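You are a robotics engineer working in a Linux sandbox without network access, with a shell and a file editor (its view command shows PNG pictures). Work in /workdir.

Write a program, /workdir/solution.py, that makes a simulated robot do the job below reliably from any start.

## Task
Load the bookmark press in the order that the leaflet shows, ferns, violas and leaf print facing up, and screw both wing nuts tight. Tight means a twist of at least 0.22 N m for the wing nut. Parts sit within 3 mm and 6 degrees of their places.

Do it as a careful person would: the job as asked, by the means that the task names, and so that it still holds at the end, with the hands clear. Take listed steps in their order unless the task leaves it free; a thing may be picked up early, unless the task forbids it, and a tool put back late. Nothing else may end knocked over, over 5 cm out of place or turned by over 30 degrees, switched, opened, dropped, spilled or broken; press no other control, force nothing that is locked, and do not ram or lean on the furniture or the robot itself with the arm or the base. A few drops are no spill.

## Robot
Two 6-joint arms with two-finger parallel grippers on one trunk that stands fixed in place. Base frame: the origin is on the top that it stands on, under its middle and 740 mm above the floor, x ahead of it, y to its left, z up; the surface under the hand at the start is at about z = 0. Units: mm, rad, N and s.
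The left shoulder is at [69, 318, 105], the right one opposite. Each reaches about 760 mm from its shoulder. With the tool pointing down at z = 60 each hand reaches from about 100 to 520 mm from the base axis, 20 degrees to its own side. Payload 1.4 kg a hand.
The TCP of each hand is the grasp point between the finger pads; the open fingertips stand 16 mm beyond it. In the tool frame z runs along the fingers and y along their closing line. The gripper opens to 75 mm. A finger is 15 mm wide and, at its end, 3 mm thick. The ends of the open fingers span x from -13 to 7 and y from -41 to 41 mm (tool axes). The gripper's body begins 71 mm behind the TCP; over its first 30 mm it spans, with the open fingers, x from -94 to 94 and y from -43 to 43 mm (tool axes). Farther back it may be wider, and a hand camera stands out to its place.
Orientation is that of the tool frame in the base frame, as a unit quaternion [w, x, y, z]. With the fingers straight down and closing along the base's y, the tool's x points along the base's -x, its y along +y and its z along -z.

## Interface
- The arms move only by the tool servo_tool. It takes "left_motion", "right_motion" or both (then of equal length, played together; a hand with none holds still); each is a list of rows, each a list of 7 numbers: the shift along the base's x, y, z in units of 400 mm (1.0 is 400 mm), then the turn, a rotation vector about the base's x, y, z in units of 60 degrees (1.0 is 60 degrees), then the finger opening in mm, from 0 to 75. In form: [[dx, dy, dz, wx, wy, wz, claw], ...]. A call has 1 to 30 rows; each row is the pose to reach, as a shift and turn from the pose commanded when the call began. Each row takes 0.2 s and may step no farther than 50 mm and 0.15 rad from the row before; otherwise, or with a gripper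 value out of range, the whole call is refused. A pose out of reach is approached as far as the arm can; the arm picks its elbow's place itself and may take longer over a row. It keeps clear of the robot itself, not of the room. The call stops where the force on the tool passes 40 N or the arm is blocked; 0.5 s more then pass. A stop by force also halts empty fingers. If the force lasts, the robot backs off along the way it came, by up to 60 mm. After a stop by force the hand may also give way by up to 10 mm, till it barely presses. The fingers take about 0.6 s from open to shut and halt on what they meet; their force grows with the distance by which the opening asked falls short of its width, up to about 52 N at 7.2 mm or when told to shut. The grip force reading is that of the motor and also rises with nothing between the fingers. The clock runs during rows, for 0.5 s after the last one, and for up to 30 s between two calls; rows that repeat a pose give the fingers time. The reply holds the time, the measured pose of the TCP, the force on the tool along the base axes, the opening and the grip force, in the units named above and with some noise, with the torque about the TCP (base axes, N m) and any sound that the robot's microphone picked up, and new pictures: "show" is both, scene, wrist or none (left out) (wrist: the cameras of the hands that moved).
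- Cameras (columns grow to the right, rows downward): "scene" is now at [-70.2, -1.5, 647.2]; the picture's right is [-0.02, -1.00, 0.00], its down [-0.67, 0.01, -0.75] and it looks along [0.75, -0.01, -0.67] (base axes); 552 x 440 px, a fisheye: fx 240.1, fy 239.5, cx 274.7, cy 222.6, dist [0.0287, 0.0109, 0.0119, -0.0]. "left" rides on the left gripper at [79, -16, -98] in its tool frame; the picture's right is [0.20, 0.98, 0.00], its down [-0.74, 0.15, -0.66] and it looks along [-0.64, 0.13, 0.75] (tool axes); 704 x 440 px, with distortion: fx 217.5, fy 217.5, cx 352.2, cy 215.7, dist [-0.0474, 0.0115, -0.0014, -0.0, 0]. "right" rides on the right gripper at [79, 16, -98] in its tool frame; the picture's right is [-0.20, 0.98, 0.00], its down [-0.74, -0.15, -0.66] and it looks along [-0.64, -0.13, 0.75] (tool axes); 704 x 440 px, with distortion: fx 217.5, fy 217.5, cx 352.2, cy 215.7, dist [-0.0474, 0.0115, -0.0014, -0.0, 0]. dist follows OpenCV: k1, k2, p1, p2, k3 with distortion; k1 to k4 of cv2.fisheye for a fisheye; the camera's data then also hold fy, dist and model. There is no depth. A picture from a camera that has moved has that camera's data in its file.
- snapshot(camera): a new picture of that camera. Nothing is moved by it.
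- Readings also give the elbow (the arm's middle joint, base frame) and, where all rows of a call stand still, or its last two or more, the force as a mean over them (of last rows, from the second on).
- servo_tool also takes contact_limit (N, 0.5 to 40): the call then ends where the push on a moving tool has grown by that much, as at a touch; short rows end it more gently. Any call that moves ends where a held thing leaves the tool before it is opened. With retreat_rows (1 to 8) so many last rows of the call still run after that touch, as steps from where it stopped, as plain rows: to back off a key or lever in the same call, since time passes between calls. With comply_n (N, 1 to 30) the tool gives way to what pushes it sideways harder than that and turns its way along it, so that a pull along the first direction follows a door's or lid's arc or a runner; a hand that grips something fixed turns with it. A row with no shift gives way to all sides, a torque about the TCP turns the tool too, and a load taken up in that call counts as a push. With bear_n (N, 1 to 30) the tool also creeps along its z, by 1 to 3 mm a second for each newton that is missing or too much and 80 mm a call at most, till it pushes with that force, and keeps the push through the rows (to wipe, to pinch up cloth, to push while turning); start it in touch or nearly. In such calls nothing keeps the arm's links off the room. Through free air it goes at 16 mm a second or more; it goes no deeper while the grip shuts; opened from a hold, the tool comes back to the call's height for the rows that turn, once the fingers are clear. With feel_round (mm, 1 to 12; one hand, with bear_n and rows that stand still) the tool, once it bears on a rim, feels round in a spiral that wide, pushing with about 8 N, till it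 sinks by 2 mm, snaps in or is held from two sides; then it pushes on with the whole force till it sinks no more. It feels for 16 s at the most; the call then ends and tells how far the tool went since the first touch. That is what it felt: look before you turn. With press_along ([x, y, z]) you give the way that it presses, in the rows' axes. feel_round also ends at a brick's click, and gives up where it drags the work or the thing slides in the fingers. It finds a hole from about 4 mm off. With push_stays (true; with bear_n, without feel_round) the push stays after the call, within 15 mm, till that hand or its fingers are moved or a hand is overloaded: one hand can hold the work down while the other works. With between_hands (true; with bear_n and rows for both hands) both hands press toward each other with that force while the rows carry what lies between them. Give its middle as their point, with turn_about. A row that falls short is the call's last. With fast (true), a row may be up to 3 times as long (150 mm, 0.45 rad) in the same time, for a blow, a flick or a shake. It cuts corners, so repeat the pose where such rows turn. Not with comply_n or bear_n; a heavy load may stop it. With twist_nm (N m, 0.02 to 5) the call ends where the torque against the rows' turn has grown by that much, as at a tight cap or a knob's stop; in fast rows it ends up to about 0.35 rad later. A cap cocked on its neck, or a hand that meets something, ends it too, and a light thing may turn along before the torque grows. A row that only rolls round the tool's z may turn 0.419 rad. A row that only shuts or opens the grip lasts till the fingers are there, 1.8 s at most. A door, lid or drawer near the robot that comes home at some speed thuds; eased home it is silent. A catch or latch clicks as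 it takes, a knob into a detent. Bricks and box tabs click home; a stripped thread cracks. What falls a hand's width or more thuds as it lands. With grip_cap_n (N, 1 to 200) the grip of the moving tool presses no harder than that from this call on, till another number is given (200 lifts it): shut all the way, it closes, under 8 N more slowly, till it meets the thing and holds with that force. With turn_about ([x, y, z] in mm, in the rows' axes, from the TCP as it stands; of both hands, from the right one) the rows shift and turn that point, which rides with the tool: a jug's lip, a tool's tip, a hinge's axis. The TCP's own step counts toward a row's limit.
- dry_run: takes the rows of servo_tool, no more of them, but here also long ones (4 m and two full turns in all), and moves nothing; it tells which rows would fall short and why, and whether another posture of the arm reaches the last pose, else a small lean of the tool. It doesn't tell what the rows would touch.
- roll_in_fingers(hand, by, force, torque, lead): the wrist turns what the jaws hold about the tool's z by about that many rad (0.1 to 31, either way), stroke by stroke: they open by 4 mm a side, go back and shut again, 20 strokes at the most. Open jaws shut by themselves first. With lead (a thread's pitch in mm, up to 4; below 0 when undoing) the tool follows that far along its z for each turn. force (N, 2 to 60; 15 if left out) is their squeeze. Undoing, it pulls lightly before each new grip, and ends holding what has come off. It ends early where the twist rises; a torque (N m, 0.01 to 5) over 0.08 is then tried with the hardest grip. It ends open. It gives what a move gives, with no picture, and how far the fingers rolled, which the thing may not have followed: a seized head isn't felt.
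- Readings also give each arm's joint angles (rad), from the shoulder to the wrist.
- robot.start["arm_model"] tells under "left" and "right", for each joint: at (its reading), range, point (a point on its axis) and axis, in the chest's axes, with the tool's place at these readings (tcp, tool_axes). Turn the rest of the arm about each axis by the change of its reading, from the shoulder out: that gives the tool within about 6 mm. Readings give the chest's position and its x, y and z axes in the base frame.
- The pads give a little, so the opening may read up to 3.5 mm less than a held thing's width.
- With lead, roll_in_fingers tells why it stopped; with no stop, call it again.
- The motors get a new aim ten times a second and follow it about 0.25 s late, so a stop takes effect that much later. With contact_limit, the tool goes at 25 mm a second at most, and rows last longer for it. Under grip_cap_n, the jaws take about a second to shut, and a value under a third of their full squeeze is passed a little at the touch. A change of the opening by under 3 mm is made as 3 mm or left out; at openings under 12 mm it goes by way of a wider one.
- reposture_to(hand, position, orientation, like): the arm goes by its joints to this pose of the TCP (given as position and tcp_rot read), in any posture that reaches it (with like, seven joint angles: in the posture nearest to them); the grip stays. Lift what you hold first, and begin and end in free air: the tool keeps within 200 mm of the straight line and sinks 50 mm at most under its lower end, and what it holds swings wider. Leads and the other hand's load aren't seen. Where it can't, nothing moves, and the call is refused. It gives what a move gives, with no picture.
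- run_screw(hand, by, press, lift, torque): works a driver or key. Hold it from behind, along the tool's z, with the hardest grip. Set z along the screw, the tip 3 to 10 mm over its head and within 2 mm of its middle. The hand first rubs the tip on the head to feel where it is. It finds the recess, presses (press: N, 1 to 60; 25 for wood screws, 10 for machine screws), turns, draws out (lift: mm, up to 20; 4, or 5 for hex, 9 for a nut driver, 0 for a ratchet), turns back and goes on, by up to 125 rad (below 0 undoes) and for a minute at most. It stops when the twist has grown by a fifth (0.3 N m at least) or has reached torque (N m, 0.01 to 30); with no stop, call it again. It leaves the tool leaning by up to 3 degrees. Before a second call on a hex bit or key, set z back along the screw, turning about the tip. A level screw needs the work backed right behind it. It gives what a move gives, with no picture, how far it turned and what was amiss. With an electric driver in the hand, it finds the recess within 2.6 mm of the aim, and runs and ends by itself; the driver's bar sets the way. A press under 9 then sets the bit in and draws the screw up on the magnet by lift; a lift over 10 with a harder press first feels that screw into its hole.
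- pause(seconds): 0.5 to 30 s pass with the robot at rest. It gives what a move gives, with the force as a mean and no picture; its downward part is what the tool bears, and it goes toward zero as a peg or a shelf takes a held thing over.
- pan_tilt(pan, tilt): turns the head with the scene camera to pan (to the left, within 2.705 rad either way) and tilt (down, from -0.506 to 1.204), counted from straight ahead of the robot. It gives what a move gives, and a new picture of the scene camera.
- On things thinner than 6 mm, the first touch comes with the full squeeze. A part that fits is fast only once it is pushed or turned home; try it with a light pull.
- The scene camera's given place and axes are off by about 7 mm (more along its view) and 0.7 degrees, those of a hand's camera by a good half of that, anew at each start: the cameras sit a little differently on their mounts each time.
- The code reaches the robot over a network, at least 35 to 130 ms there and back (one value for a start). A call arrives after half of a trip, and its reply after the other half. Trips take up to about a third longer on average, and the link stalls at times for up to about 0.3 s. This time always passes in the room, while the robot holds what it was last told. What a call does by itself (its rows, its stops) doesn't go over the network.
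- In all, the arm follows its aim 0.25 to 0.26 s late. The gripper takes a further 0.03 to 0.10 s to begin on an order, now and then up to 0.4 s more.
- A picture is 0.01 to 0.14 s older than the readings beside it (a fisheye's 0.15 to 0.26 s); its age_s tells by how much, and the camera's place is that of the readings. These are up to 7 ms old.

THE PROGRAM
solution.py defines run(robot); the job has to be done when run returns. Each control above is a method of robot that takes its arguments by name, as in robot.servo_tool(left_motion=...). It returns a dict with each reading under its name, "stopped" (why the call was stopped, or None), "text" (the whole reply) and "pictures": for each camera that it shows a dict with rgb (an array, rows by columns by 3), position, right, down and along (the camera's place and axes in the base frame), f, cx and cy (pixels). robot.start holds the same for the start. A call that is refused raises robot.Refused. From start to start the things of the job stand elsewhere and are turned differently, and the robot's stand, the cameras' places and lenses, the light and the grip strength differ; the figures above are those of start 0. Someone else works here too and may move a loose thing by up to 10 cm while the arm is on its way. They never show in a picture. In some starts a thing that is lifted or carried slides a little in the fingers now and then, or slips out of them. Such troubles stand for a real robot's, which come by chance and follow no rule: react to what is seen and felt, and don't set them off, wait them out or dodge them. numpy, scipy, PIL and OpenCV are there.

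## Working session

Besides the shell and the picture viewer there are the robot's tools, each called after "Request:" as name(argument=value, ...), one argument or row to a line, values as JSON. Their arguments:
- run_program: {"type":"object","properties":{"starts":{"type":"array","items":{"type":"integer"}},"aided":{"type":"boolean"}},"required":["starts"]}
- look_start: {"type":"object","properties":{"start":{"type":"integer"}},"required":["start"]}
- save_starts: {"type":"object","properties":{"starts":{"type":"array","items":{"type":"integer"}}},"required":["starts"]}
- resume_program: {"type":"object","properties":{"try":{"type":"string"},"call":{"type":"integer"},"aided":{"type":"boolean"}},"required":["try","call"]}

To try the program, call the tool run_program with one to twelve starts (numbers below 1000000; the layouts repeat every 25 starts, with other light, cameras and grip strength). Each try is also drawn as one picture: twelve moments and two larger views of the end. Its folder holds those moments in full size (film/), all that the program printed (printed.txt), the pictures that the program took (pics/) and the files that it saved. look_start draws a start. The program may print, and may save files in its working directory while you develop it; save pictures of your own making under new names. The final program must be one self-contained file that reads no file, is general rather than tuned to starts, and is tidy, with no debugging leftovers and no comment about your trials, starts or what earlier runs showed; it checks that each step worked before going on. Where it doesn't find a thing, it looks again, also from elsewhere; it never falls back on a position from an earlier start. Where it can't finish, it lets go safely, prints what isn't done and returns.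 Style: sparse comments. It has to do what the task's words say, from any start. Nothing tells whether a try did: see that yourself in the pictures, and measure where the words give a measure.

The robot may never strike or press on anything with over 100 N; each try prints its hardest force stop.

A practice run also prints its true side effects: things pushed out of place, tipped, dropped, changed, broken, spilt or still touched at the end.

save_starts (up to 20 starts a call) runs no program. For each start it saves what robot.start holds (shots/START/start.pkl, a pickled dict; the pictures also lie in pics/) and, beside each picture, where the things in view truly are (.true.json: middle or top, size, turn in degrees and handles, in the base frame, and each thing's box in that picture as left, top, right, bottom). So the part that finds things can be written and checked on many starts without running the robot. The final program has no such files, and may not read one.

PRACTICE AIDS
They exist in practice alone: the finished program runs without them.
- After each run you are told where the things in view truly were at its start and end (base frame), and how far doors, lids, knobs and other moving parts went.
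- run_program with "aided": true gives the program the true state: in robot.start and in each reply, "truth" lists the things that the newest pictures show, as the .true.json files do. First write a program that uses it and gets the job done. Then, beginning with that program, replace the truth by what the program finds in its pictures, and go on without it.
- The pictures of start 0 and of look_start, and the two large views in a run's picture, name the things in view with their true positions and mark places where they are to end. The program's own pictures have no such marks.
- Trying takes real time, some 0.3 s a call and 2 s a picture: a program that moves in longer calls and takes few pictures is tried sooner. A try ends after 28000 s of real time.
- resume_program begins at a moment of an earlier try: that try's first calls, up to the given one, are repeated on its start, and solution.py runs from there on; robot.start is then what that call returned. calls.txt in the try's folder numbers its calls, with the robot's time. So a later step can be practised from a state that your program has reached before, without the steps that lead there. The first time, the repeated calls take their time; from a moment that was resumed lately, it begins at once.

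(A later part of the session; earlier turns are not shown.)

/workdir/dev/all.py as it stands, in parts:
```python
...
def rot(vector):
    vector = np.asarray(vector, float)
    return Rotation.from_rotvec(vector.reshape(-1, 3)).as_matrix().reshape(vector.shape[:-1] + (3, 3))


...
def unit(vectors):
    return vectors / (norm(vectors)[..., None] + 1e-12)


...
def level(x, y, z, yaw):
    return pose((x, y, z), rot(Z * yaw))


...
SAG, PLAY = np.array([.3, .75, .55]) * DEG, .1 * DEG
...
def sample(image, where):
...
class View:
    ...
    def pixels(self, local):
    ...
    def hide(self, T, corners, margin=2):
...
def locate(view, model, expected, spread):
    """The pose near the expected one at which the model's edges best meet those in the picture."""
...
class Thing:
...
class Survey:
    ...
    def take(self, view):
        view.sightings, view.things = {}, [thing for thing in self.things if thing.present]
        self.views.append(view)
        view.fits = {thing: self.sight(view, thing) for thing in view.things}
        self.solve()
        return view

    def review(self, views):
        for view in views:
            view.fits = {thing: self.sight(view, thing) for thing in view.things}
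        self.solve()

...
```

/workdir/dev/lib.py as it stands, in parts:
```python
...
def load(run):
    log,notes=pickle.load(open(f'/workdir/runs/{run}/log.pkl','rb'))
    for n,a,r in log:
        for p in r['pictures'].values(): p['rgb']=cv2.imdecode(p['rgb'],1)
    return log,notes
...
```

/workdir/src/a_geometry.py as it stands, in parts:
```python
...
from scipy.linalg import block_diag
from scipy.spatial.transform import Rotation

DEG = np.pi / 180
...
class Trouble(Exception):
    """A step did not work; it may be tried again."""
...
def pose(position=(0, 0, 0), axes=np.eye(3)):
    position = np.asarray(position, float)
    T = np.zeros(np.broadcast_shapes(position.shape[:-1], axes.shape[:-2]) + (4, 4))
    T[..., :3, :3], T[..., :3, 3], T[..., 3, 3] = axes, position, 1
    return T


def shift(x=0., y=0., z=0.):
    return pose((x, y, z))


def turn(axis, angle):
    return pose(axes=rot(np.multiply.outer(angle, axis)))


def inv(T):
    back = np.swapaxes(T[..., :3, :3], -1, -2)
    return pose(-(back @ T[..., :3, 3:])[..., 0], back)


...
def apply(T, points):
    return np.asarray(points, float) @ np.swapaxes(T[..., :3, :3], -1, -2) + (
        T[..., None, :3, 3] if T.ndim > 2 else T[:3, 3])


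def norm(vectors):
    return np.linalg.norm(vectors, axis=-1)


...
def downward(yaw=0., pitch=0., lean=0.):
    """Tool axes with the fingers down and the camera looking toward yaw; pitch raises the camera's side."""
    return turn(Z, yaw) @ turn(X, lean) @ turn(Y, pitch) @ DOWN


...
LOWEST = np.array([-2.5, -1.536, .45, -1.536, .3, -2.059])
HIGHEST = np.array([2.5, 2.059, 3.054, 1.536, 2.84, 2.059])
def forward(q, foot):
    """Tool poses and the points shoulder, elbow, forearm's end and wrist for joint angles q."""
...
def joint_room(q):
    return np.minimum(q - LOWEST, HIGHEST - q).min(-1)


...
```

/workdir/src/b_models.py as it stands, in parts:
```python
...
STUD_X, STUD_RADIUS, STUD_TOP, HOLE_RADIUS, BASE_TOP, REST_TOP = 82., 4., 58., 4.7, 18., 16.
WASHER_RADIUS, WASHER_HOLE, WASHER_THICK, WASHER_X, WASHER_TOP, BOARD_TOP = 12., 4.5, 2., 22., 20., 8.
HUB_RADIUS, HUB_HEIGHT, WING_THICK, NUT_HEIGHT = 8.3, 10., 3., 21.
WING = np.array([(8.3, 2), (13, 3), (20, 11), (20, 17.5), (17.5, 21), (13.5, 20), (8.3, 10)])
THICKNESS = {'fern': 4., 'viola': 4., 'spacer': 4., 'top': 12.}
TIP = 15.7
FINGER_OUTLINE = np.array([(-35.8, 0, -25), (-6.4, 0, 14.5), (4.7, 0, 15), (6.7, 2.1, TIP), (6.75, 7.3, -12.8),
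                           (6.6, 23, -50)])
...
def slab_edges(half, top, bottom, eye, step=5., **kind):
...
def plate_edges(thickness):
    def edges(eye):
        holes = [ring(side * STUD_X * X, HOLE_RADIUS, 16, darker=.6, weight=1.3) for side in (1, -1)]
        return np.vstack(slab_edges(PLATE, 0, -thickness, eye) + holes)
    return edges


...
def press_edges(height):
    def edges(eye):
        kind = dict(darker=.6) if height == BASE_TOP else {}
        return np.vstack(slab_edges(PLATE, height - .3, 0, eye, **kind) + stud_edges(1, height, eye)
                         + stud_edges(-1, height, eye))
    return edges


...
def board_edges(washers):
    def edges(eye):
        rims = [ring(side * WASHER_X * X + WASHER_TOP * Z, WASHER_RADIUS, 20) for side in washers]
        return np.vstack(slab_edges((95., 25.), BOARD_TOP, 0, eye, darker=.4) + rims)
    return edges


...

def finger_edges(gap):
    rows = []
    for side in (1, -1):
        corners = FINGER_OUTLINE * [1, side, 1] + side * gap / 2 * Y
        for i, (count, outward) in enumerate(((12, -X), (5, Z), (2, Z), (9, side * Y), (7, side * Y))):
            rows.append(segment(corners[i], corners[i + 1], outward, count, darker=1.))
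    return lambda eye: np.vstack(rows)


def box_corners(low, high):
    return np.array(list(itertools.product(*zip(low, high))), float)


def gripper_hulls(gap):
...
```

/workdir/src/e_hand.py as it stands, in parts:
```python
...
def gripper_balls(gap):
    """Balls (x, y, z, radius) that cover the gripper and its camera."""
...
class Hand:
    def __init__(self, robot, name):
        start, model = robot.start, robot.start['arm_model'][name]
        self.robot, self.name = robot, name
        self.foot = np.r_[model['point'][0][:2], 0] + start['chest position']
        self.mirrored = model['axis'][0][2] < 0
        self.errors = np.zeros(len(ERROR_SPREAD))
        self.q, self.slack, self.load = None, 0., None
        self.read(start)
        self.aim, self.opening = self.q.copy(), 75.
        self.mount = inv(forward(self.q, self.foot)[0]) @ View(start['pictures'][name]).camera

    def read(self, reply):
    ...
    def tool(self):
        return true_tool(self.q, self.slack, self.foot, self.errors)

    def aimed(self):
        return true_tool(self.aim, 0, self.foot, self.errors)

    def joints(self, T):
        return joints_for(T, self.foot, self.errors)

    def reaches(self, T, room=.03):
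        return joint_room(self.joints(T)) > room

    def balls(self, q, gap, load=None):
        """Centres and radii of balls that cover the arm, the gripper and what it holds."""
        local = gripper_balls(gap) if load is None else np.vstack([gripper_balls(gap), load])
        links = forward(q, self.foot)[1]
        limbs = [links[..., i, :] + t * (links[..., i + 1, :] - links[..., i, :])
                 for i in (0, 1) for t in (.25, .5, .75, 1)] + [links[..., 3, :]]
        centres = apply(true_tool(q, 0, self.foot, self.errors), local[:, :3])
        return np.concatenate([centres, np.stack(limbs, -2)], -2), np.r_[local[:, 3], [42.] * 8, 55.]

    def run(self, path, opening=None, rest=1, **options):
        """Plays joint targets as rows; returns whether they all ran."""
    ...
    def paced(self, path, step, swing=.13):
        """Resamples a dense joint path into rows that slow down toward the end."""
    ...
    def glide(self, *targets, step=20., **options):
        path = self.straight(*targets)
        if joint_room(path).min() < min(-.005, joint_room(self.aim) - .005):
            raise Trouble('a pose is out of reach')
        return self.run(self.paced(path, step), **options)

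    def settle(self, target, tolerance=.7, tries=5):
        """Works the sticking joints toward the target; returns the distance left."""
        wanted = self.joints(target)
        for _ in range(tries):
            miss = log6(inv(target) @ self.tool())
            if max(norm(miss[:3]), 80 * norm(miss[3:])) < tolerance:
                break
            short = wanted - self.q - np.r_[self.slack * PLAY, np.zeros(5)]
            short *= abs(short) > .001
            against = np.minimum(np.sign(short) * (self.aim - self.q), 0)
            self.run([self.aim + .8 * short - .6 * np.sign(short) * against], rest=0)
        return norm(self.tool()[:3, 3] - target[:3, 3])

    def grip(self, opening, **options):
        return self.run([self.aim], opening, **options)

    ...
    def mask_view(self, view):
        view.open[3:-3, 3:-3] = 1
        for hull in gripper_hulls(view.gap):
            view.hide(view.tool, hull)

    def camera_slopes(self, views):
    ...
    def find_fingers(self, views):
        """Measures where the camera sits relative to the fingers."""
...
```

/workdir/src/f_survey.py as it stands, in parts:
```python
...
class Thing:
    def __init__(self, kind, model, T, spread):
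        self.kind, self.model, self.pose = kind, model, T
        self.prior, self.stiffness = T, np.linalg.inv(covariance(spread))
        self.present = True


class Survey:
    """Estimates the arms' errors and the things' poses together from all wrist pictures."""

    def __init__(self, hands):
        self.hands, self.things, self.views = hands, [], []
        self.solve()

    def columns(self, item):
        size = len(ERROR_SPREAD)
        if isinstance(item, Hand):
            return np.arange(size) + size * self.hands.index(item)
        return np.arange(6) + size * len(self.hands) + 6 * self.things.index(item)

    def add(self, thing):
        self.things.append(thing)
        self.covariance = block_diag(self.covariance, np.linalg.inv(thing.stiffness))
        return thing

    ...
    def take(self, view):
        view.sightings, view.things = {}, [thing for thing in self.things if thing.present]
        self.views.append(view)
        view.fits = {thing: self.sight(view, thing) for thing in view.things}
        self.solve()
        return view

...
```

View /workdir/a.png

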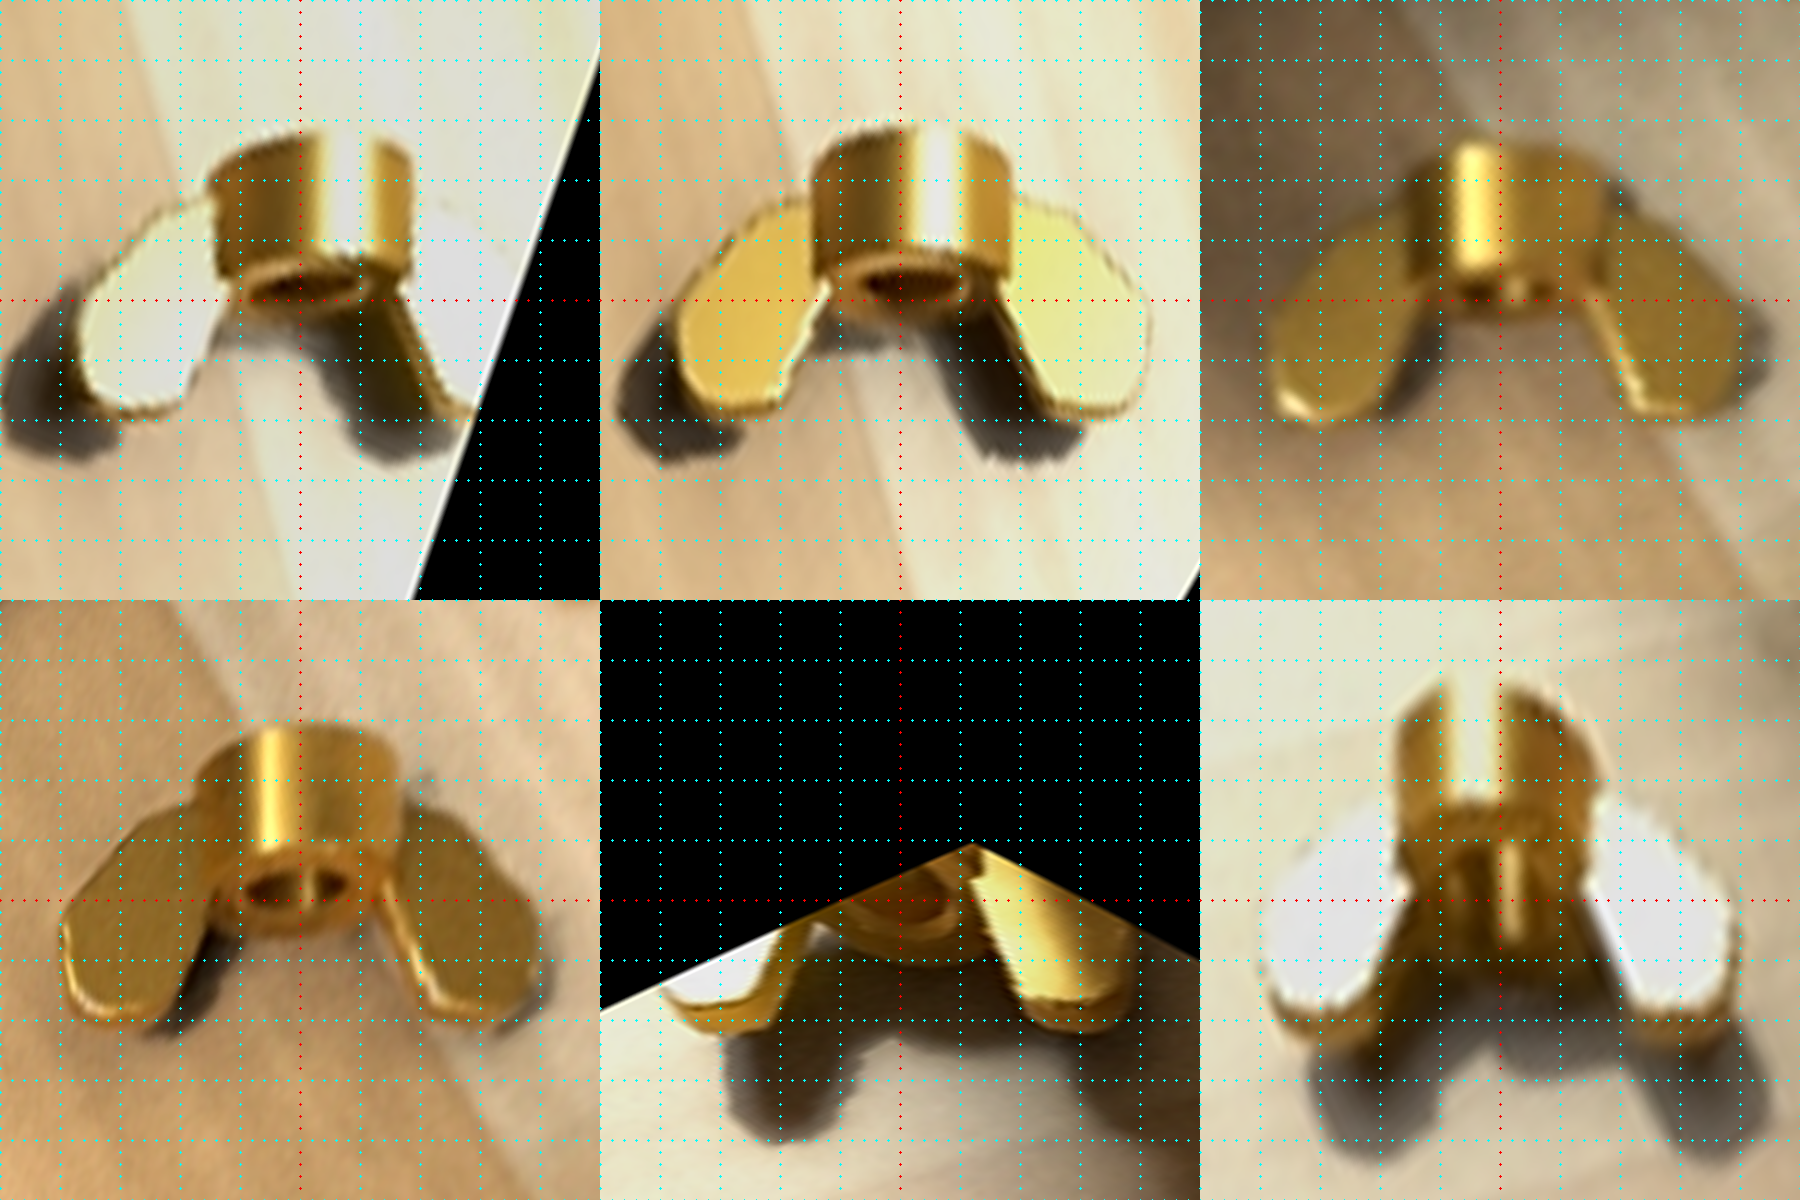

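```bash
cd /workdir; python3 - <<'E'
import pickle,numpy as np,json
for n in range(25):
    s=pickle.load(open(f'shots/{n}/start.pkl','rb'));th=json.load(open(f'shots/{n}/pics/000_scene.true.json'))['things']
    print(n,np.round(s['left_position']),np.round(s['right_position']),np.round(s['head pan, tilt'],2),[(t['name'][5:],t['centre'][:2],t['size']) for t in th if 'yard' in t['name']])
E
```

```text
0 [186. 628. 119.] [ 302. -298.  126.] [-0.02  0.73] [('pilea', [199.0, -475.0], [103.0, 111.0, 197.0])]
1 [397. 297. 113.] [ 395. -297.  122.] [0.47 1.2 ] [('pilea', [677.0, -495.0], [103.0, 111.0, 197.0])]
2 [396. 296. 103.] [ 396. -297.  118.] [-0.03  1.2 ] [('pothos', [687.0, 405.0], [119.0, 130.0, 174.0])]
3 [393. 297. 113.] [ 388. -221.  120.] [0.81 1.1 ] [('pilea', [199.0, -475.0], [103.0, 111.0, 197.0])]
4 [398. 296. 109.] [ 397. -296.  117.] [0.21 1.07] [('pothos', [687.0, 505.0], [119.0, 130.0, 174.0])]
5 [398. 297. 108.] [ 397. -297.  117.] [0.5  0.95] [('pilea', [677.0, -495.0], [103.0, 111.0, 197.0])]
6 [399. 297. 114.] [ 387. -221.  119.] [0.49 1.16] [('pilea', [199.0, -475.0], [103.0, 111.0, 197.0])]
7 [397. 296. 109.] [ 388. -220.  117.] [0.24 1.05] [('pilea', [199.0, -475.0], [103.0, 111.0, 197.0])]
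8 [305. 297. 129.] [ 398. -297.  117.] [-0.68  1.2 ] [('pothos', [199.0, 489.0], [119.0, 130.0, 174.0])]
9 [396. 297. 110.] [ 397. -296.  118.] [0.5  0.74] [('pilea', [677.0, -495.0], [103.0, 111.0, 197.0])]
10 [397. 297. 109.] [ 397. -298.  116.] [-0.88  0.92] [('pothos', [687.0, 305.0], [119.0, 130.0, 174.0])]
11 [187. 629. 109.] [ 388. -221.  118.] [0.13 0.84] [('pilea', [199.0, -475.0], [103.0, 111.0, 197.0])]
12 [395. 296. 110.] [ 387. -221.  117.] [0.25 1.13] [('pilea', [164.0, -440.0], [103.0, 111.0, 197.0])]
13 [396. 297. 115.] [ 305. -297.  124.] [0.19 0.91] [('pilea', [199.0, -475.0], [103.0, 111.0, 197.0])]
14 [398. 296. 110.] [ 398. -297.  117.] [-0.38  1.17] [('pothos', [687.0, 305.0], [119.0, 130.0, 174.0])]
15 [396. 297. 110.] [ 397. -296.  118.] [0.22 0.99] [('pilea', [677.0, -295.0], [103.0, 111.0, 197.0])]
16 [187. 629. 109.] [ 388. -221.  118.] [0.16 0.89] [('pilea', [235.0, -440.0], [103.0, 111.0, 197.0])]
17 [188. 630. 110.] [ 387. -221.  118.] [0.4  0.73] [('pilea', [235.0, -440.0], [103.0, 111.0, 197.0])]
18 [187. 630. 122.] [ 306. -297.  124.] [0.15 1.07] [('pilea', [235.0, -440.0], [103.0, 111.0, 197.0])]
19 [398. 296. 122.] [ 306. -297.  124.] [0.31 1.2 ] [('pilea', [199.0, -475.0], [103.0, 111.0, 197.0])]
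20 [397. 296. 110.] [ 388. -221.  118.] [0.79 0.86] [('pilea', [199.0, -475.0], [103.0, 111.0, 197.0])]
21 [397. 297. 110.] [ 396. -297.  118.] [0.26 0.86] [('pothos', [687.0, 605.0], [119.0, 130.0, 174.0]), ('pilea', [677.0, -595.0], [103.0, 111.0, 197.0])]
22 [398. 296. 109.] [ 397. -297.  124.] [-0.03  1.01] [('pothos', [687.0, 605.0], [119.0, 130.0, 174.0]), ('pilea', [677.0, -595.0], [103.0, 111.0, 197.0])]
23 [159. 542. 127.] [ 305. -297.  126.] [0.31 0.87] [('pilea', [235.0, -440.0], [103.0, 111.0, 197.0])]
24 [398. 296. 122.] [ 306. -297.  124.] [-0.06  0.82] [('pilea', [199.0, -475.0], [103.0, 111.0, 197.0])]
```

```bash
cd /workdir; python3 - <<'E'
s=open('src/b_models.py').read()
s=s.replace("WING = np.array([(8.3, 2), (13, 3), (20, 11), (20, 17.5), (17.5, 21), (13.5, 20), (8.3, 10)])",
"WING = np.array([(8.3, 2.7), (12.3, 3.5), (18.8, 9.8), (19.9, 13.5), (18.7, 19), (16.8, 20.8), (11.6, 20.3),\n                 (7.4, 10.3)])")
s=s.replace('''def finger_edges(gap):''','''def leaflet_edges(eye):
    return np.vstack(slab_edges(LEAFLET, 0, 0, eye, step=10.))


def finger_edges(gap):''')
s=s.replace('''TIP = 15.7
''','''LEAFLET = np.array([210., 148.5])
LEAFLET_LEAN = turn(X, 63 * DEG) @ shift(y=LEAFLET[1])
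TIP = 15.7
''')
s+='''def press_boxes(height):
    return [((-100, -25, 0), (100, 25, height))] + [((x - 4, -4, 0), (x + 4, 4, STUD_TOP)) for x in (-STUD_X, STUD_X)]


def rest_boxes(width):
    return [((-70, -width / 2, 0), (70, width / 2, 3.5))] + [
        ((x - 4, -width / 2, 0), (x + 4, width / 2, REST_TOP)) for x in (-50, 50)]


SHAPES = {kind: (plate_edges(thick), [((-100, -25, -thick), (100, 25, 0))]) for kind, thick in THICKNESS.items()}
SHAPES.update(
    base=(press_edges(BASE_TOP), press_boxes(BASE_TOP)),
    board=(board_edges(()), [((-95, -25, 0), (95, 25, BOARD_TOP))] + [
        ((x - 4, -4, 0), (x + 4, 4, 22)) for x in (-75, -WASHER_X, WASHER_X, 75)]),
    washer=(washer_edges, [((-12, -12, -WASHER_THICK), (12, 12, 0))]),
    nut=(nut_edges, [((-8, -8, 0), (8, 8, HUB_HEIGHT)), ((-20, -1.5, 4), (20, 1.5, NUT_HEIGHT))]),
    leaflet=(leaflet_edges, [((-218, -155, -150), (218, 156, 8))]),
    wide_rest=(None, rest_boxes(220)),
    rest=(None, rest_boxes(140)))


'''
open('src/b_models.py','w').write(s)
s=open('src/f_survey.py').read()
s=s.replace('''    def __init__(self, kind, model, T, spread):
        self.kind, self.model, self.pose = kind, model, T
''','''    def __init__(self, kind, T, spread):
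        self.kind, self.pose = kind, T
        self.model, self.boxes = SHAPES[kind]
''')
s=s.replace('''        self.present = True
''','''        self.present = True

    def corners(self):
        return np.vstack([box_corners(*box) for box in self.boxes])

    def balls(self):
        """Balls (x, y, z, radius) that cover the thing."""
        balls = []
        for low, high in np.array(self.boxes, float):
            radius = (high - low).min() / 2
            lines = [np.linspace(a + radius, b - radius, int(np.ceil((b - a - 2 * radius) / 24)) + 1)
                     for a, b in zip(low, high)]
            balls += [(*centre, radius) for centre in itertools.product(*lines)]
        return np.array(balls)
''')
s=s.replace("[thing for thing in self.things if thing.present]","[thing for thing in self.things if thing.present and thing.model]")
open('src/f_survey.py','w').write(s)
s=open('src/e_hand.py').read()
s=s.replace("self.q, self.slack, self.load = None, 0., None","self.q, self.slack, self.held, self.grasp = None, 0., None, None")
s=s.replace('''    def balls(self, q, gap, load=None):
        """Centres and radii of balls that cover the arm, the gripper and what it holds."""
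        local = gripper_balls(gap) if load is None else np.vstack([gripper_balls(gap), load])
''','''    def balls(self, q, gap, loaded=False):
        """Centres and radii of balls that cover what the hand holds, the gripper and, last, the arm's links."""
        local = gripper_balls(gap)
        if loaded and self.held:
            load = self.held.balls()
            local = np.vstack([np.c_[apply(self.grasp, load[:, :3]), load[:, 3]], local])
''')
s=s.replace('''        for hull in gripper_hulls(view.gap):
            view.hide(view.tool, hull)
''','''        for hull in gripper_hulls(view.gap):
            view.hide(view.tool, hull)
''')
s=s.replace('''        self.aim, self.opening = self.q.copy(), 75.
''','''        self.aim, self.opening, self.home = self.q.copy(), 75., self.tool()[:3, 3]
''')
open('src/e_hand.py','w').write(s)
E
cat > src/g_room.py <<'E'
# ---------------------------------------------------------------- keeping clear of things

LIMBS = 9


def box_distance(points, low, high):
    beyond = np.maximum(np.subtract(low, points), points - high)
    return norm(np.maximum(beyond, 0)) + np.minimum(beyond.max(-1), 0)


class Room(Survey):
    def __init__(self, hands):
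        super().__init__(hands)
        self.random = np.random.default_rng(0)

    def all(self, *kinds):
        return [thing for thing in self.things if thing.present and (thing.kind in kinds or not kinds)]

    def other(self, hand):
        return self.hands[1 - self.hands.index(hand)]

    def work_area(self):
        """Half planes around the job's things and the arms' start; tall things may stand anywhere outside."""
        angles = np.arange(24) * np.pi / 12
        ways = np.c_[np.cos(angles), np.sin(angles), 0 * angles]
        reach = [np.array([hand.foot + 60 * X, hand.home + 40 * X, hand.foot - 80 * X]) @ ways.T + 72
                 for hand in self.hands]
        reach += [apply(t.pose, t.corners()) @ ways.T + 140 for t in self.things if t.kind != 'leaflet']
        return ways, np.vstack(reach).max(0)

    def clearance(self, hand, q, gap, skip=(), loaded=False):
        """Least distance of arm, gripper and load from the table, the things on it and the robot's fixed parts."""
        centres, radii = hand.balls(np.reshape(q, (-1, 6)), gap, loaded)
        ways, reach = self.work_area()
        room = np.minimum(centres[..., 2], (reach - centres @ ways.T).min(-1) + 15)
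        room = np.minimum(room, box_distance(centres, (-90, -35, 0), (35, 35, 800)))
        room = np.minimum(room, box_distance(centres, (-60, -60, 0), (60, 60, 60)))
        own = box_distance(centres - hand.foot, (-55, -55, -105), (55, 55, 60))
        own = np.minimum(own, norm(centres[:, :, None] - centres[:, None, -LIMBS:3 - LIMBS]).min(-1) - 40)
        room[:, :-LIMBS] = np.minimum(room, own)[:, :-LIMBS]
        room -= radii
        for thing in self.all():
            if thing not in skip:
                near = centres[..., 2] - radii < apply(thing.pose, thing.corners())[:, 2].max() + 25
                local, sizes = apply(inv(thing.pose), centres[near]), np.broadcast_to(radii, near.shape)[near]
                room[near] = np.min([room[near]] + [box_distance(local, *box) - sizes for box in thing.boxes], 0)
        return room.min(1).reshape(np.shape(q)[:-1])

    def apart(self, hand, q, other_q):
        """Least distance between the two arms."""
        other = self.other(hand)
        centres, radii = hand.balls(np.reshape(q, (-1, 6)), 75, True)
        others, sizes = other.balls(other_q, 75, True)
        others, sizes = np.vstack([others, other.foot, other.foot * [1, 1, .3]]), np.r_[sizes, 65, 65]
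        gaps = cdist(centres.reshape(-1, 3), others) - sizes
        return (gaps.min(1).reshape(centres.shape[:2]) - radii).min(1).reshape(np.shape(q)[:-1])

    def free(self, hand, q):
        gap = hand.gap if hand.held else max(hand.gap, hand.opening)
        return np.minimum(self.clearance(hand, q, gap, loaded=True), self.apart(hand, q, self.other(hand).q) - 15)

    def route(self, hand, goal, margin=16.):
        """Joint-space stops of a short way to the goal that keeps clear of everything."""
        begin = hand.aim
        tight = np.minimum(self.free(hand, np.array([begin, goal])) - 2, margin)
        ends = forward(np.array([begin, goal]), hand.foot)[0]

        def lengths(nodes):
            points = apply(forward(nodes, hand.foot)[0], [(0, 0, 0), (100, 0, -100)])
            return cdist(*[points.reshape(len(nodes), -1)] * 2) + 60 * cdist(nodes, nodes) + 60

        def passable(a, b):
            path = np.linspace(a, b, int(lengths(np.array([a, b]))[0, 1] / 22) + 3)
            away = norm(forward(path, hand.foot)[0][:, None, :3, 3] - ends[:, :3, 3])
            return (self.free(hand, path) > np.minimum(margin, (tight + away / 4).min(1))).all()

        if passable(begin, goal):
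            return [goal]
        shares = self.random.uniform(-.2, 1.2, (260, 1)).clip(0, 1)
        nodes = begin + shares * (goal - begin) + self.random.normal(size=(260, 6)) * [.08, 0, 0, 0, .1, .3]
        lift, bend, tilt = self.random.uniform((-.7, -.15, -.4), (.05, .6, .1), (260, 3)).T * self.random.random(260)
        nodes[:, 1:4] += np.c_[lift, bend, tilt - lift - bend]
        nodes = nodes.clip(LOWEST + .04, HIGHEST - .04)
        nodes = np.vstack([begin, goal, nodes[self.free(hand, nodes) > margin + 4][:70]])
        costs, checked = lengths(nodes), set()
        for _ in range(250):
            previous = dijkstra(costs, indices=1, return_predecessors=True)[1]
            stops = [0]
            while previous[stops[-1]] >= 0:
                stops.append(previous[stops[-1]])
            if stops[-1] != 1:
                break
            for i, j in zip(stops, stops[1:]):
                if (i, j) not in checked and not passable(nodes[i], nodes[j]):
                    costs[i, j] = costs[j, i] = 0
                    break
                checked.add((i, j))
            else:
                return nodes[stops[1:]]
        raise Trouble(f'the {hand.name} arm has no clear way')

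    def drive(self, hand, goal, margin=16.):
        for stop in self.route(hand, goal, margin):
            if not hand.run(hand.paced(np.linspace(hand.aim, stop, 30), 22 if hand.held else 32)):
                raise Trouble(f'the {hand.name} arm was stopped on its way')

    def make_way(self, hand, stops):
        """Parks the other arm clear of the hand's way through these joint-space stops."""
        other, stops = self.other(hand), [hand.aim, *stops]
        path = np.concatenate([np.linspace(a, b, 8) for a, b in zip(stops, stops[1:])])
        if self.apart(hand, path, other.q).min() > 50:
            return
        spots = np.array([other.joints(pose(other.foot * [1, 1, 0]) @ turn(Z, heading) @ shift(out, 0, up)
                                       @ downward(0, -tilt))
                          for heading in np.arange(-90, 91, 15) * DEG
                          for out, up, tilt in ((190, 150, 0), (240, 200, .35), (300, 140, .1))])
        spots = spots[(joint_room(spots) > .03) & (self.free(other, spots) > 14)]
        merits = [min(self.apart(hand, path, spot).min(), 110) - 15 * norm(spot - other.q) for spot in spots]
        if merits:
            self.drive(other, spots[np.argmax(merits)])

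    def travel(self, hand, target, then=()):
        stops = hand.joints(np.array([target, *then]))
        if joint_room(stops[0]) < 0:
            raise Trouble('a pose is out of reach')
        self.make_way(hand, stops)
        self.drive(hand, stops[0])


E
sed -i 's/^from scipy.spatial.transform import Rotation/from scipy.sparse.csgraph import dijkstra\nfrom scipy.spatial.distance import cdist\nfrom scipy.spatial.transform import Rotation/' src/a_geometry.py
python3 - <<'E'
import json
for n in (1,10,12,4):
    for c in ('scene',):
        for t in json.load(open(f'/workdir/shots/{n}/pics/000_{c}.true.json'))['things']:
            if 'top' in t['name'] or (n==1): print(n,{k:v for k,v in t.items() if k!='box'})
E
```

```text
1 {'name': 'bookmark press base', 'centre': [277.0, 88.0, 29.0], 'size': [200.0, 50.0, 58.0], 'yaw': -87.0, 'tilt': 0, 'foot_top_z': [0.0, 58.0]}
1 {'name': 'fern blotter', 'centre': [329.0, 334.0, 18.0], 'size': [200.0, 50.0, 4.0], 'yaw': 7.0, 'tilt': 0, 'foot_top_z': [16.0, 20.0]}
1 {'name': 'corrugated spacer', 'centre': [353.0, -92.0, 18.0], 'size': [200.0, 50.0, 4.0], 'yaw': -18.0, 'tilt': 0, 'foot_top_z': [16.0, 20.0]}
1 {'name': 'viola blotter', 'centre': [340.0, 255.0, 18.0], 'size': [200.0, 50.0, 4.0], 'yaw': 7.0, 'tilt': 0, 'foot_top_z': [16.0, 20.0]}
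1 {'name': 'corrugated spacer', 'centre': [319.0, 413.0, 18.0], 'size': [200.0, 50.0, 4.0], 'yaw': 7.0, 'tilt': 0, 'foot_top_z': [16.0, 20.0]}
1 {'name': 'press top board', 'centre': [394.0, -236.0, 9.0], 'size': [200.0, 50.0, 12.0], 'yaw': -134.0, 'tilt': 7, 'foot_top_z': [0.0, 18.0]}
1 {'name': 'wide washer', 'centre': [380.0, 101.0, 19.0], 'size': [24.0, 24.0, 2.0], 'yaw': -89.0, 'tilt': 0, 'foot_top_z': [18.0, 20.0]}
1 {'name': 'wide washer', 'centre': [381.0, 57.0, 19.0], 'size': [24.0, 24.0, 2.0], 'yaw': -89.0, 'tilt': 0, 'foot_top_z': [18.0, 20.0]}
1 {'name': 'wing nut', 'centre': [205.0, 136.0, 9.0], 'size': [40.0, 17.0, 21.0], 'yaw': -60.0, 'tilt': 90, 'foot_top_z': [0.0, 17.0]}
1 {'name': 'wing nut', 'centre': [199.0, -1.0, 9.0], 'size': [40.0, 17.0, 21.0], 'yaw': -70.0, 'tilt': 90, 'foot_top_z': [0.0, 17.0]}
1 {'name': 'blotter rest', 'centre': [329.0, 334.0, 8.0], 'size': [220.0, 140.0, 16.0], 'yaw': -83.0, 'tilt': 0, 'foot_top_z': [0.0, 16.0]}
1 {'name': 'press board rest', 'centre': [341.0, -130.0, 8.0], 'size': [140.0, 140.0, 16.0], 'yaw': -108.0, 'tilt': 0, 'foot_top_z': [0.0, 16.0]}
1 {'name': 'wing nut board', 'centre': [381.0, 79.0, 10.0], 'size': [190.0, 50.0, 20.0], 'yaw': -89.0, 'tilt': 0, 'foot_top_z': [0.0, 21.0]}
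1 {'name': 'leaflet', 'centre': [624.0, 72.0, 133.0], 'size': [420.0, 193.0, 265.0], 'yaw': -94.0, 'tilt': 0, 'foot_top_z': [0.0, 265.0]}
1 {'name': 'yard pilea', 'centre': [677.0, -495.0, 98.0], 'size': [103.0, 111.0, 197.0], 'yaw': -162.0, 'tilt': 0, 'foot_top_z': [0.0, 197.0]}
10 {'name': 'press top board', 'centre': [318.0, -542.0, 16.0], 'size': [200.0, 50.0, 12.0], 'yaw': 38.0, 'tilt': 26, 'foot_top_z': [0.0, 33.0]}
12 {'name': 'press top board', 'centre': [176.0, -17.0, 15.0], 'size': [200.0, 50.0, 12.0], 'yaw': -51.0, 'tilt': 24, 'foot_top_z': [0.0, 31.0]}
4 {'name': 'press top board', 'centre': [238.0, -367.0, 20.0], 'size': [200.0, 50.0, 12.0], 'yaw': -12.0, 'tilt': 8, 'foot_top_z': [0.0, 40.0]}
```

```bash
cd /workdir; python3 - <<'E'
s=open('src/e_hand.py').read()
a=s.index('    def settle(');b=s.index('    def grip(')
s=s[:a]+'''    def miss(self, target, points):
        off = apply(self.tool(), points) - apply(target, points)
        return norm(off * [1, 1, .5]).max()

    def settle(self, target, tolerance=.8, points=((0, 25, TIP), (0, -25, TIP)), tries=5):
        """Works the sticking joints till these points of the tool are at the target; returns the distance left."""
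        wanted = self.joints(target)
        for _ in range(tries):
            if self.miss(target, points) < tolerance:
                break
            short = wanted - self.q - np.r_[self.slack * PLAY, np.zeros(5)]
            short *= abs(short) > .001
            against = np.minimum(np.sign(short) * (self.aim - self.q), 0)
            self.run([self.aim + .8 * short - .6 * np.sign(short) * against], rest=0)
        return self.miss(target, points)

    def nudge(self, move, step=4., **options):
        """A short straight move from the present aim, which keeps what settling has gained."""
        return self.glide(pose(move) @ self.aimed(), step=step, **options)

    def raised(self, T, height):
        """The pose above T, leaning outward and drawn in as far as the arm needs."""
        out = unit((T[:3, 3] - self.foot) * [1, 1, 0])
        choices = np.array([pose(T[:3, 3] + height * Z - 1.2 * lean * out, rot(np.cross(out, Z) * lean * DEG) @ T[:3, :3])
                            for lean in (0, 2, 4, 7, 10, 14)])
        return choices[np.argmax(self.reaches(choices))]

'''+s[b:]
open('src/e_hand.py','w').write(s)
E
cat > src/h_watch.py <<'E'
# ---------------------------------------------------------------- looking

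FLAT = np.array([10, 10, .3, .2 * DEG, .2 * DEG, 3 * DEG])


class Watch(Room):
    def look(self, hand):
        view = hand.look()
        view.held = None
        if hand.held:
            view.held = locate(view, hand.held.model, view.tool @ hand.grasp, [3, 1.5, 2, 4 * DEG, 3 * DEG, 2 * DEG])
            if view.held.score > .45:
                hand.grasp = inv(view.tool) @ view.held.pose
            for box in hand.held.boxes:
                view.hide(view.tool @ hand.grasp, box_corners(*box))
        self.take(view)
        hand.last_view = view
        return view

    @staticmethod
    def in_sight(hand, tools, points, reach=330):
        """Which of the points the camera would see from each tool pose, with the fingers as in the last picture."""
        local = apply(inv(tools @ hand.mount), points)
        shown = sample(hand.last_view.open, hand.last_view.pixels(local)) > .99
        return shown & (local[..., 2] > 40) & (norm(local) < reach)

    def vantages(self, hand, centre, count=400):
        """Random clear poses from which the camera looks at the centre."""
        yaw, pitch, lean, ahead, aside, height = self.random.uniform(
            (-np.pi, -.4, -.4, -50, -70, 80), (np.pi, .4, .4, 50, 70, 135), (count, 6)).T
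        tools = (pose(centre * [1, 1, 0]) @ turn(Z, yaw) @ pose(np.c_[ahead, aside, height])
                 @ downward(0, pitch, lean))
        q = hand.joints(tools)
        tools, q = tools[joint_room(q) > .06][:80], q[joint_room(q) > .06][:80]
        clear = self.clearance(hand, q, 75) > 28
        return tools[clear], q[clear]

    def tour(self, hand, things, count):
        """Looks at the things from postures as different as can be, to learn the arm's errors."""
        hand.last_view = hand.look()
        views, marks = [], np.concatenate([apply(t.pose, [(x, 0, 0) for x in (-90, 0, 90)]) for t in things])
        tools, q = map(np.concatenate, zip(*[self.vantages(hand, t.pose[:3, 3]) for t in things]))
        shown, worth = self.in_sight(hand, tools, marks), np.ones(len(marks))
        novelty = np.full(len(q), 1.2)
        for _ in range(min(count, len(q))):
            k = np.argmax((shown @ worth) ** .5 * novelty - .1 * norm(q - hand.aim))
            novelty = np.minimum(novelty, norm((downward_angles(q) - downward_angles(q[k])) * [1.5, 2, 2, .6]))
            try:
                self.travel(hand, tools[k])
            except Trouble:
                continue
            worth[shown[k]] *= .6
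            views.append(hand.look())
        hand.find_fingers(views)
        for view in views:
            self.take(view)
        self.review(views)
        self.review(views)


def downward_angles(q):
    return np.stack([q[..., 0], q[..., 1:4].sum(-1), q[..., 4], q[..., 5]], -1)


E
cat > src/i_plates.py <<'E'
# ---------------------------------------------------------------- the plates

def grid(*values):
    return np.array(list(itertools.product(*values)), float).T


def along_x(values):
    return pose(np.multiply.outer(values, X))


def along_z(values):
    return pose(np.multiply.outer(values, Z))


class Plates(Watch):
    height = BASE_TOP

    @property
    def base(self):
        return self.all('base')[0]

    def on_press(self, grasp, flip, top):
        """The tool pose that holds a plate over the studs with its top at this height."""
        return self.base.pose @ turn(Z, flip) @ shift(z=top) @ inv(grasp)

    def plate_plans(self, plate):
        """Ways to take the plate that also put it on the press, the best first."""
        thick = THICKNESS[plate.kind]
        end, offset, pitch, lean, flip = grid((0, np.pi), (0, 14, 28, 72), np.arange(-24, 25, 6) * DEG,
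                                              np.arange(-12, 13, 3) * DEG, (0, np.pi))
        depth = np.where(lean, 5.3, min(thick + 2.5, 8)) + 25 * abs(np.sin(lean))
        tools = (turn(Z, end) @ pose(np.c_[-offset, 0 * offset, -depth]) @ downward(0, pitch, lean) @ shift(z=-TIP))
        plans = []
        for hand in self.hands:
            stops = np.array([plate.pose @ tools, shift(z=14) @ plate.pose @ tools,
                              self.on_press(inv(tools), flip, STUD_TOP + thick + 14),
                              self.on_press(inv(tools), flip, self.height + thick)])
            q = hand.joints(stops)
            room = joint_room(q).min(0)
            cost = (abs(pitch) / (12 * DEG) + abs(lean) / (3 * DEG) + abs(offset - 20) / (30 if thick < 5 else 15)
                    + 12 * np.maximum(.2 - room, 0) + norm(stops[2, :, :2, 3] - hand.foot[:2]) / 200)
            plans += [(cost[k], hand, tools[k], flip[k], q[:, k]) for k in np.flatnonzero(room > .03)]
        for cost, hand, tool, flip, q in sorted(plans, key=lambda plan: plan[0])[:500]:
            if (self.clearance(hand, q[0], 62, [plate]) > 2.5
                    and self.clearance(hand, q[1:], 62, [plate, self.base]).min() > 4):
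                yield cost, hand, tool, flip


E
cat > dev/x_truth.py <<'E'


def from_truth(job, truth, noise=1., seed=0):
    rng = np.random.default_rng(seed); rests = [t for t in truth if 'rest' in t['name']]
    for t in truth:
        n = t['name']; c = np.array(t['centre'], float); yaw = t['yaw'] * DEG; sp = FLAT; T = level(c[0], c[1], 0, yaw)
        if 'base' in n: k = 'base'
        elif 'rest' in n: k = 'wide_rest' if 'blotter' in n else 'rest'; T = T @ turn(Z, np.pi / 2)
        elif 'blotter' in n or 'spacer' in n: k = n.split()[0].replace('corrugated', 'spacer'); T = T @ shift(z=20)
        elif n == 'wing nut board': k = 'board'
        elif n == 'wide washer': k = 'washer'; T = T @ shift(z=20); sp = np.array([10, 10, .3, .5 * DEG, .5 * DEG, .1 * DEG])
        elif n == 'leaflet': k = 'leaflet'; T = T @ shift(y=-96) @ LEAFLET_LEAN; sp = np.array([10, 5, 8, .7 * DEG, 2 * DEG, DEG])
        elif n == 'press top board':
            k = 'top'; T = level(*c, yaw); sp = np.array([10, 10, 4, 6 * DEG, 3 * DEG, 3 * DEG])
            if t['tilt']:
                h = t['foot_top_z'][1] - t['foot_top_z'][0]; a = t['tilt'] * DEG
                r = min(rests, key=lambda r: norm(np.array(r['centre']) - c))['centre'] if rests else c + 1; l = apply(inv(T), r)
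                ph = min(np.linspace(0, np.pi / 2, 30), key=lambda p: abs(np.sin(a) * (200 * np.cos(p) + 50 * np.sin(p)) + 12 * np.cos(a) - h))
                up = np.array([np.sign(l[0]) * np.cos(ph), np.sign(l[1]) * np.sin(ph), 0]); T = T @ pose(axes=rot(np.cross(up, Z) * a))
            T = T @ shift(z=6)
        elif n == 'wing nut': k = 'nut'; T = level(c[0], c[1], 8.4, yaw) @ turn(X, np.pi / 2) @ shift(z=-10.5); sp = np.array([10, .5, 10, 3 * DEG, 6 * DEG, 10 * DEG])
        else: continue
        d = level(*(rng.normal(size=2) * 3 * noise), 0, 0)
        th = job.add(Thing(k, d @ T if k not in ('rest', 'wide_rest') else T, sp)); th.true = T
def all_truth(n):
    import json
    out = {}
    for c in ('scene', 'left', 'right'):
        for t in json.load(open(f'/workdir/shots/{n}/pics/000_{c}.true.json'))['things']: out[(t['name'], tuple(t['centre']))] = t
    return list(out.values())
E
cat > dev/t13.py <<'E'
from lib import *
exec(open('x_truth.py').read())
class R: pass
for n in range(25):
    r=R();r.start=pickle.load(open(f'../shots/{n}/start.pkl','rb'));J=Plates([Hand(r,k) for k in('left','right')]);from_truth(J,all_truth(n),0);t0=time.time();s=''
    for p in J.all('fern','viola','spacer','top'):
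        pl=next(J.plate_plans(p),None)
        s+=f' {p.kind[:3]}:'+(f'{pl[1].name[0]} {pl[0]:.1f} o{abs(pl[2][0,3]):.0f} p{np.degrees(abs(pl[2][0,2])):.0f} l{np.degrees(abs(pl[2][1,2])):.0f}' if pl else 'NONE')+' |'
    print(n,s,round(time.time()-t0,1))
E
cd dev; python3 t13.py
```

```text
0  fer:l 1.9 o16 p6 l0 | spa:l 1.4 o14 p0 l0 | vio:l 1.4 o14 p0 l0 | spa:l 4.0 o3 p12 l0 | top:l 1.6 o14 p0 l0 | 0.1
1  fer:l 1.7 o14 p0 l0 | spa:l 2.2 o30 p6 l0 | vio:l 1.7 o14 p0 l0 | spa:l 1.7 o14 p0 l0 | top:r 3.1 o30 p6 l0 | 0.1
2  fer:r 0.9 o14 p0 l0 | spa:r 0.9 o14 p0 l0 | vio:r 0.9 o14 p0 l0 | spa:r 1.1 o28 p0 l0 | top:r 1.1 o14 p0 l0 | 0.1
3  fer:l 1.1 o14 p0 l0 | spa:l 1.1 o14 p0 l0 | vio:l 1.1 o14 p0 l0 | spa:l 1.9 o14 p0 l0 | top:l 1.3 o14 p0 l0 | 0.1
4  fer:r 3.7 o14 p0 l6 | spa:r 1.7 o14 p0 l0 | vio:r 1.7 o14 p0 l0 | spa:l 4.8 o2 p6 l0 | top:r 3.3 o11 p12 l0 | 0.1
5  fer:l 1.7 o12 p6 l0 | spa:l 1.2 o28 p0 l0 | vio:l 1.7 o12 p6 l0 | spa:l 1.2 o28 p0 l0 | top:l 2.5 o16 p6 l0 | 0.1
6  fer:l 2.5 o12 p6 l0 | spa:l 1.6 o14 p0 l0 | vio:l 1.6 o14 p0 l0 | spa:NONE | top:l 1.8 o14 p0 l0 | 0.1
7  fer:l 2.0 o30 p6 l0 | spa:l 1.3 o14 p0 l0 | vio:l 1.3 o14 p0 l0 | spa:l 3.2 o34 p23 l0 | top:l 1.5 o14 p0 l0 | 0.1
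8  fer:r 1.6 o14 p0 l0 | spa:r 1.6 o14 p0 l0 | vio:r 1.6 o14 p0 l0 | spa:r 1.6 o14 p0 l0 | top:r 1.8 o14 p0 l0 | 0.1
9  fer:l 1.3 o14 p0 l0 | spa:l 1.3 o14 p0 l0 | vio:l 1.3 o14 p0 l0 | spa:l 1.3 o14 p0 l0 | top:r 2.9 o14 p0 l0 | 0.1
10  fer:r 1.4 o14 p0 l0 | spa:r 1.4 o14 p0 l0 | vio:r 1.4 o14 p0 l0 | spa:r 1.9 o28 p0 l0 | top:r 5.9 o14 p0 l9 | 0.1
11  fer:l 2.7 o17 p12 l0 | spa:l 1.7 o14 p0 l0 | vio:l 1.7 o28 p0 l0 | spa:l 5.1 o78 p23 l0 | top:l 1.9 o14 p0 l0 | 0.1
12  fer:l 1.5 o14 p0 l0 | spa:l 1.5 o14 p0 l0 | vio:l 1.5 o14 p0 l0 | spa:NONE | top:l 2.7 o14 p0 l3 | 0.2
13  fer:l 2.3 o14 p0 l0 | spa:l 1.3 o14 p0 l0 | vio:l 1.3 o14 p0 l0 | spa:l 6.6 o6 p23 l5 | top:l 1.5 o14 p0 l0 | 0.1
14  fer:r 1.1 o14 p0 l0 | spa:r 1.1 o14 p0 l0 | vio:r 1.1 o14 p0 l0 | spa:r 1.1 o14 p0 l0 | top:r 1.3 o14 p0 l0 | 0.1
15  fer:l 1.3 o14 p0 l0 | spa:l 1.3 o14 p0 l0 | vio:l 1.3 o14 p0 l0 | spa:l 1.3 o14 p0 l0 | top:l 1.5 o14 p0 l0 | 0.1
16  fer:l 3.1 o33 p18 l0 | spa:l 1.6 o14 p0 l0 | vio:l 1.6 o14 p0 l0 | spa:NONE | top:l 1.8 o14 p0 l0 | 0.1
17  fer:l 2.7 o19 p18 l0 | spa:l 1.2 o14 p0 l0 | vio:l 1.7 o30 p6 l0 | spa:l 4.6 o78 p23 l0 | top:l 1.4 o14 p0 l0 | 0.1
18  fer:l 4.8 o34 p23 l3 | spa:l 1.2 o14 p0 l0 | vio:l 2.2 o17 p12 l0 | spa:NONE | top:l 1.4 o14 p0 l0 | 0.1
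19  fer:l 2.3 o0 p0 l0 | spa:l 1.5 o12 p6 l0 | vio:l 1.5 o12 p6 l0 | spa:l 5.6 o2 p6 l6 | top:l 1.7 o12 p6 l0 | 0.3
20  fer:l 2.2 o30 p6 l0 | spa:l 1.6 o14 p0 l0 | vio:l 1.6 o14 p0 l0 | spa:l 3.1 o33 p18 l0 | top:l 1.8 o14 p0 l0 | 0.1
21  fer:l 1.4 o14 p0 l0 | spa:r 2.1 o14 p0 l0 | vio:l 1.4 o14 p0 l0 | spa:l 1.4 o14 p0 l0 | top:r 2.3 o14 p0 l0 | 0.1
22  fer:l 1.9 o14 p0 l0 | spa:r 1.6 o14 p0 l0 | vio:l 1.9 o14 p0 l0 | spa:l 1.9 o14 p0 l0 | top:r 1.8 o14 p0 l0 | 0.1
23  fer:l 3.1 o12 p6 l3 | spa:l 2.3 o11 p12 l0 | vio:l 1.3 o14 p0 l0 | spa:NONE | top:l 1.5 o14 p0 l0 | 0.1
24  fer:l 4.1 o12 p6 l6 | spa:l 1.7 o14 p0 l0 | vio:l 1.7 o14 p0 l0 | spa:NONE | top:l 1.9 o14 p0 l0 | 0.1
```

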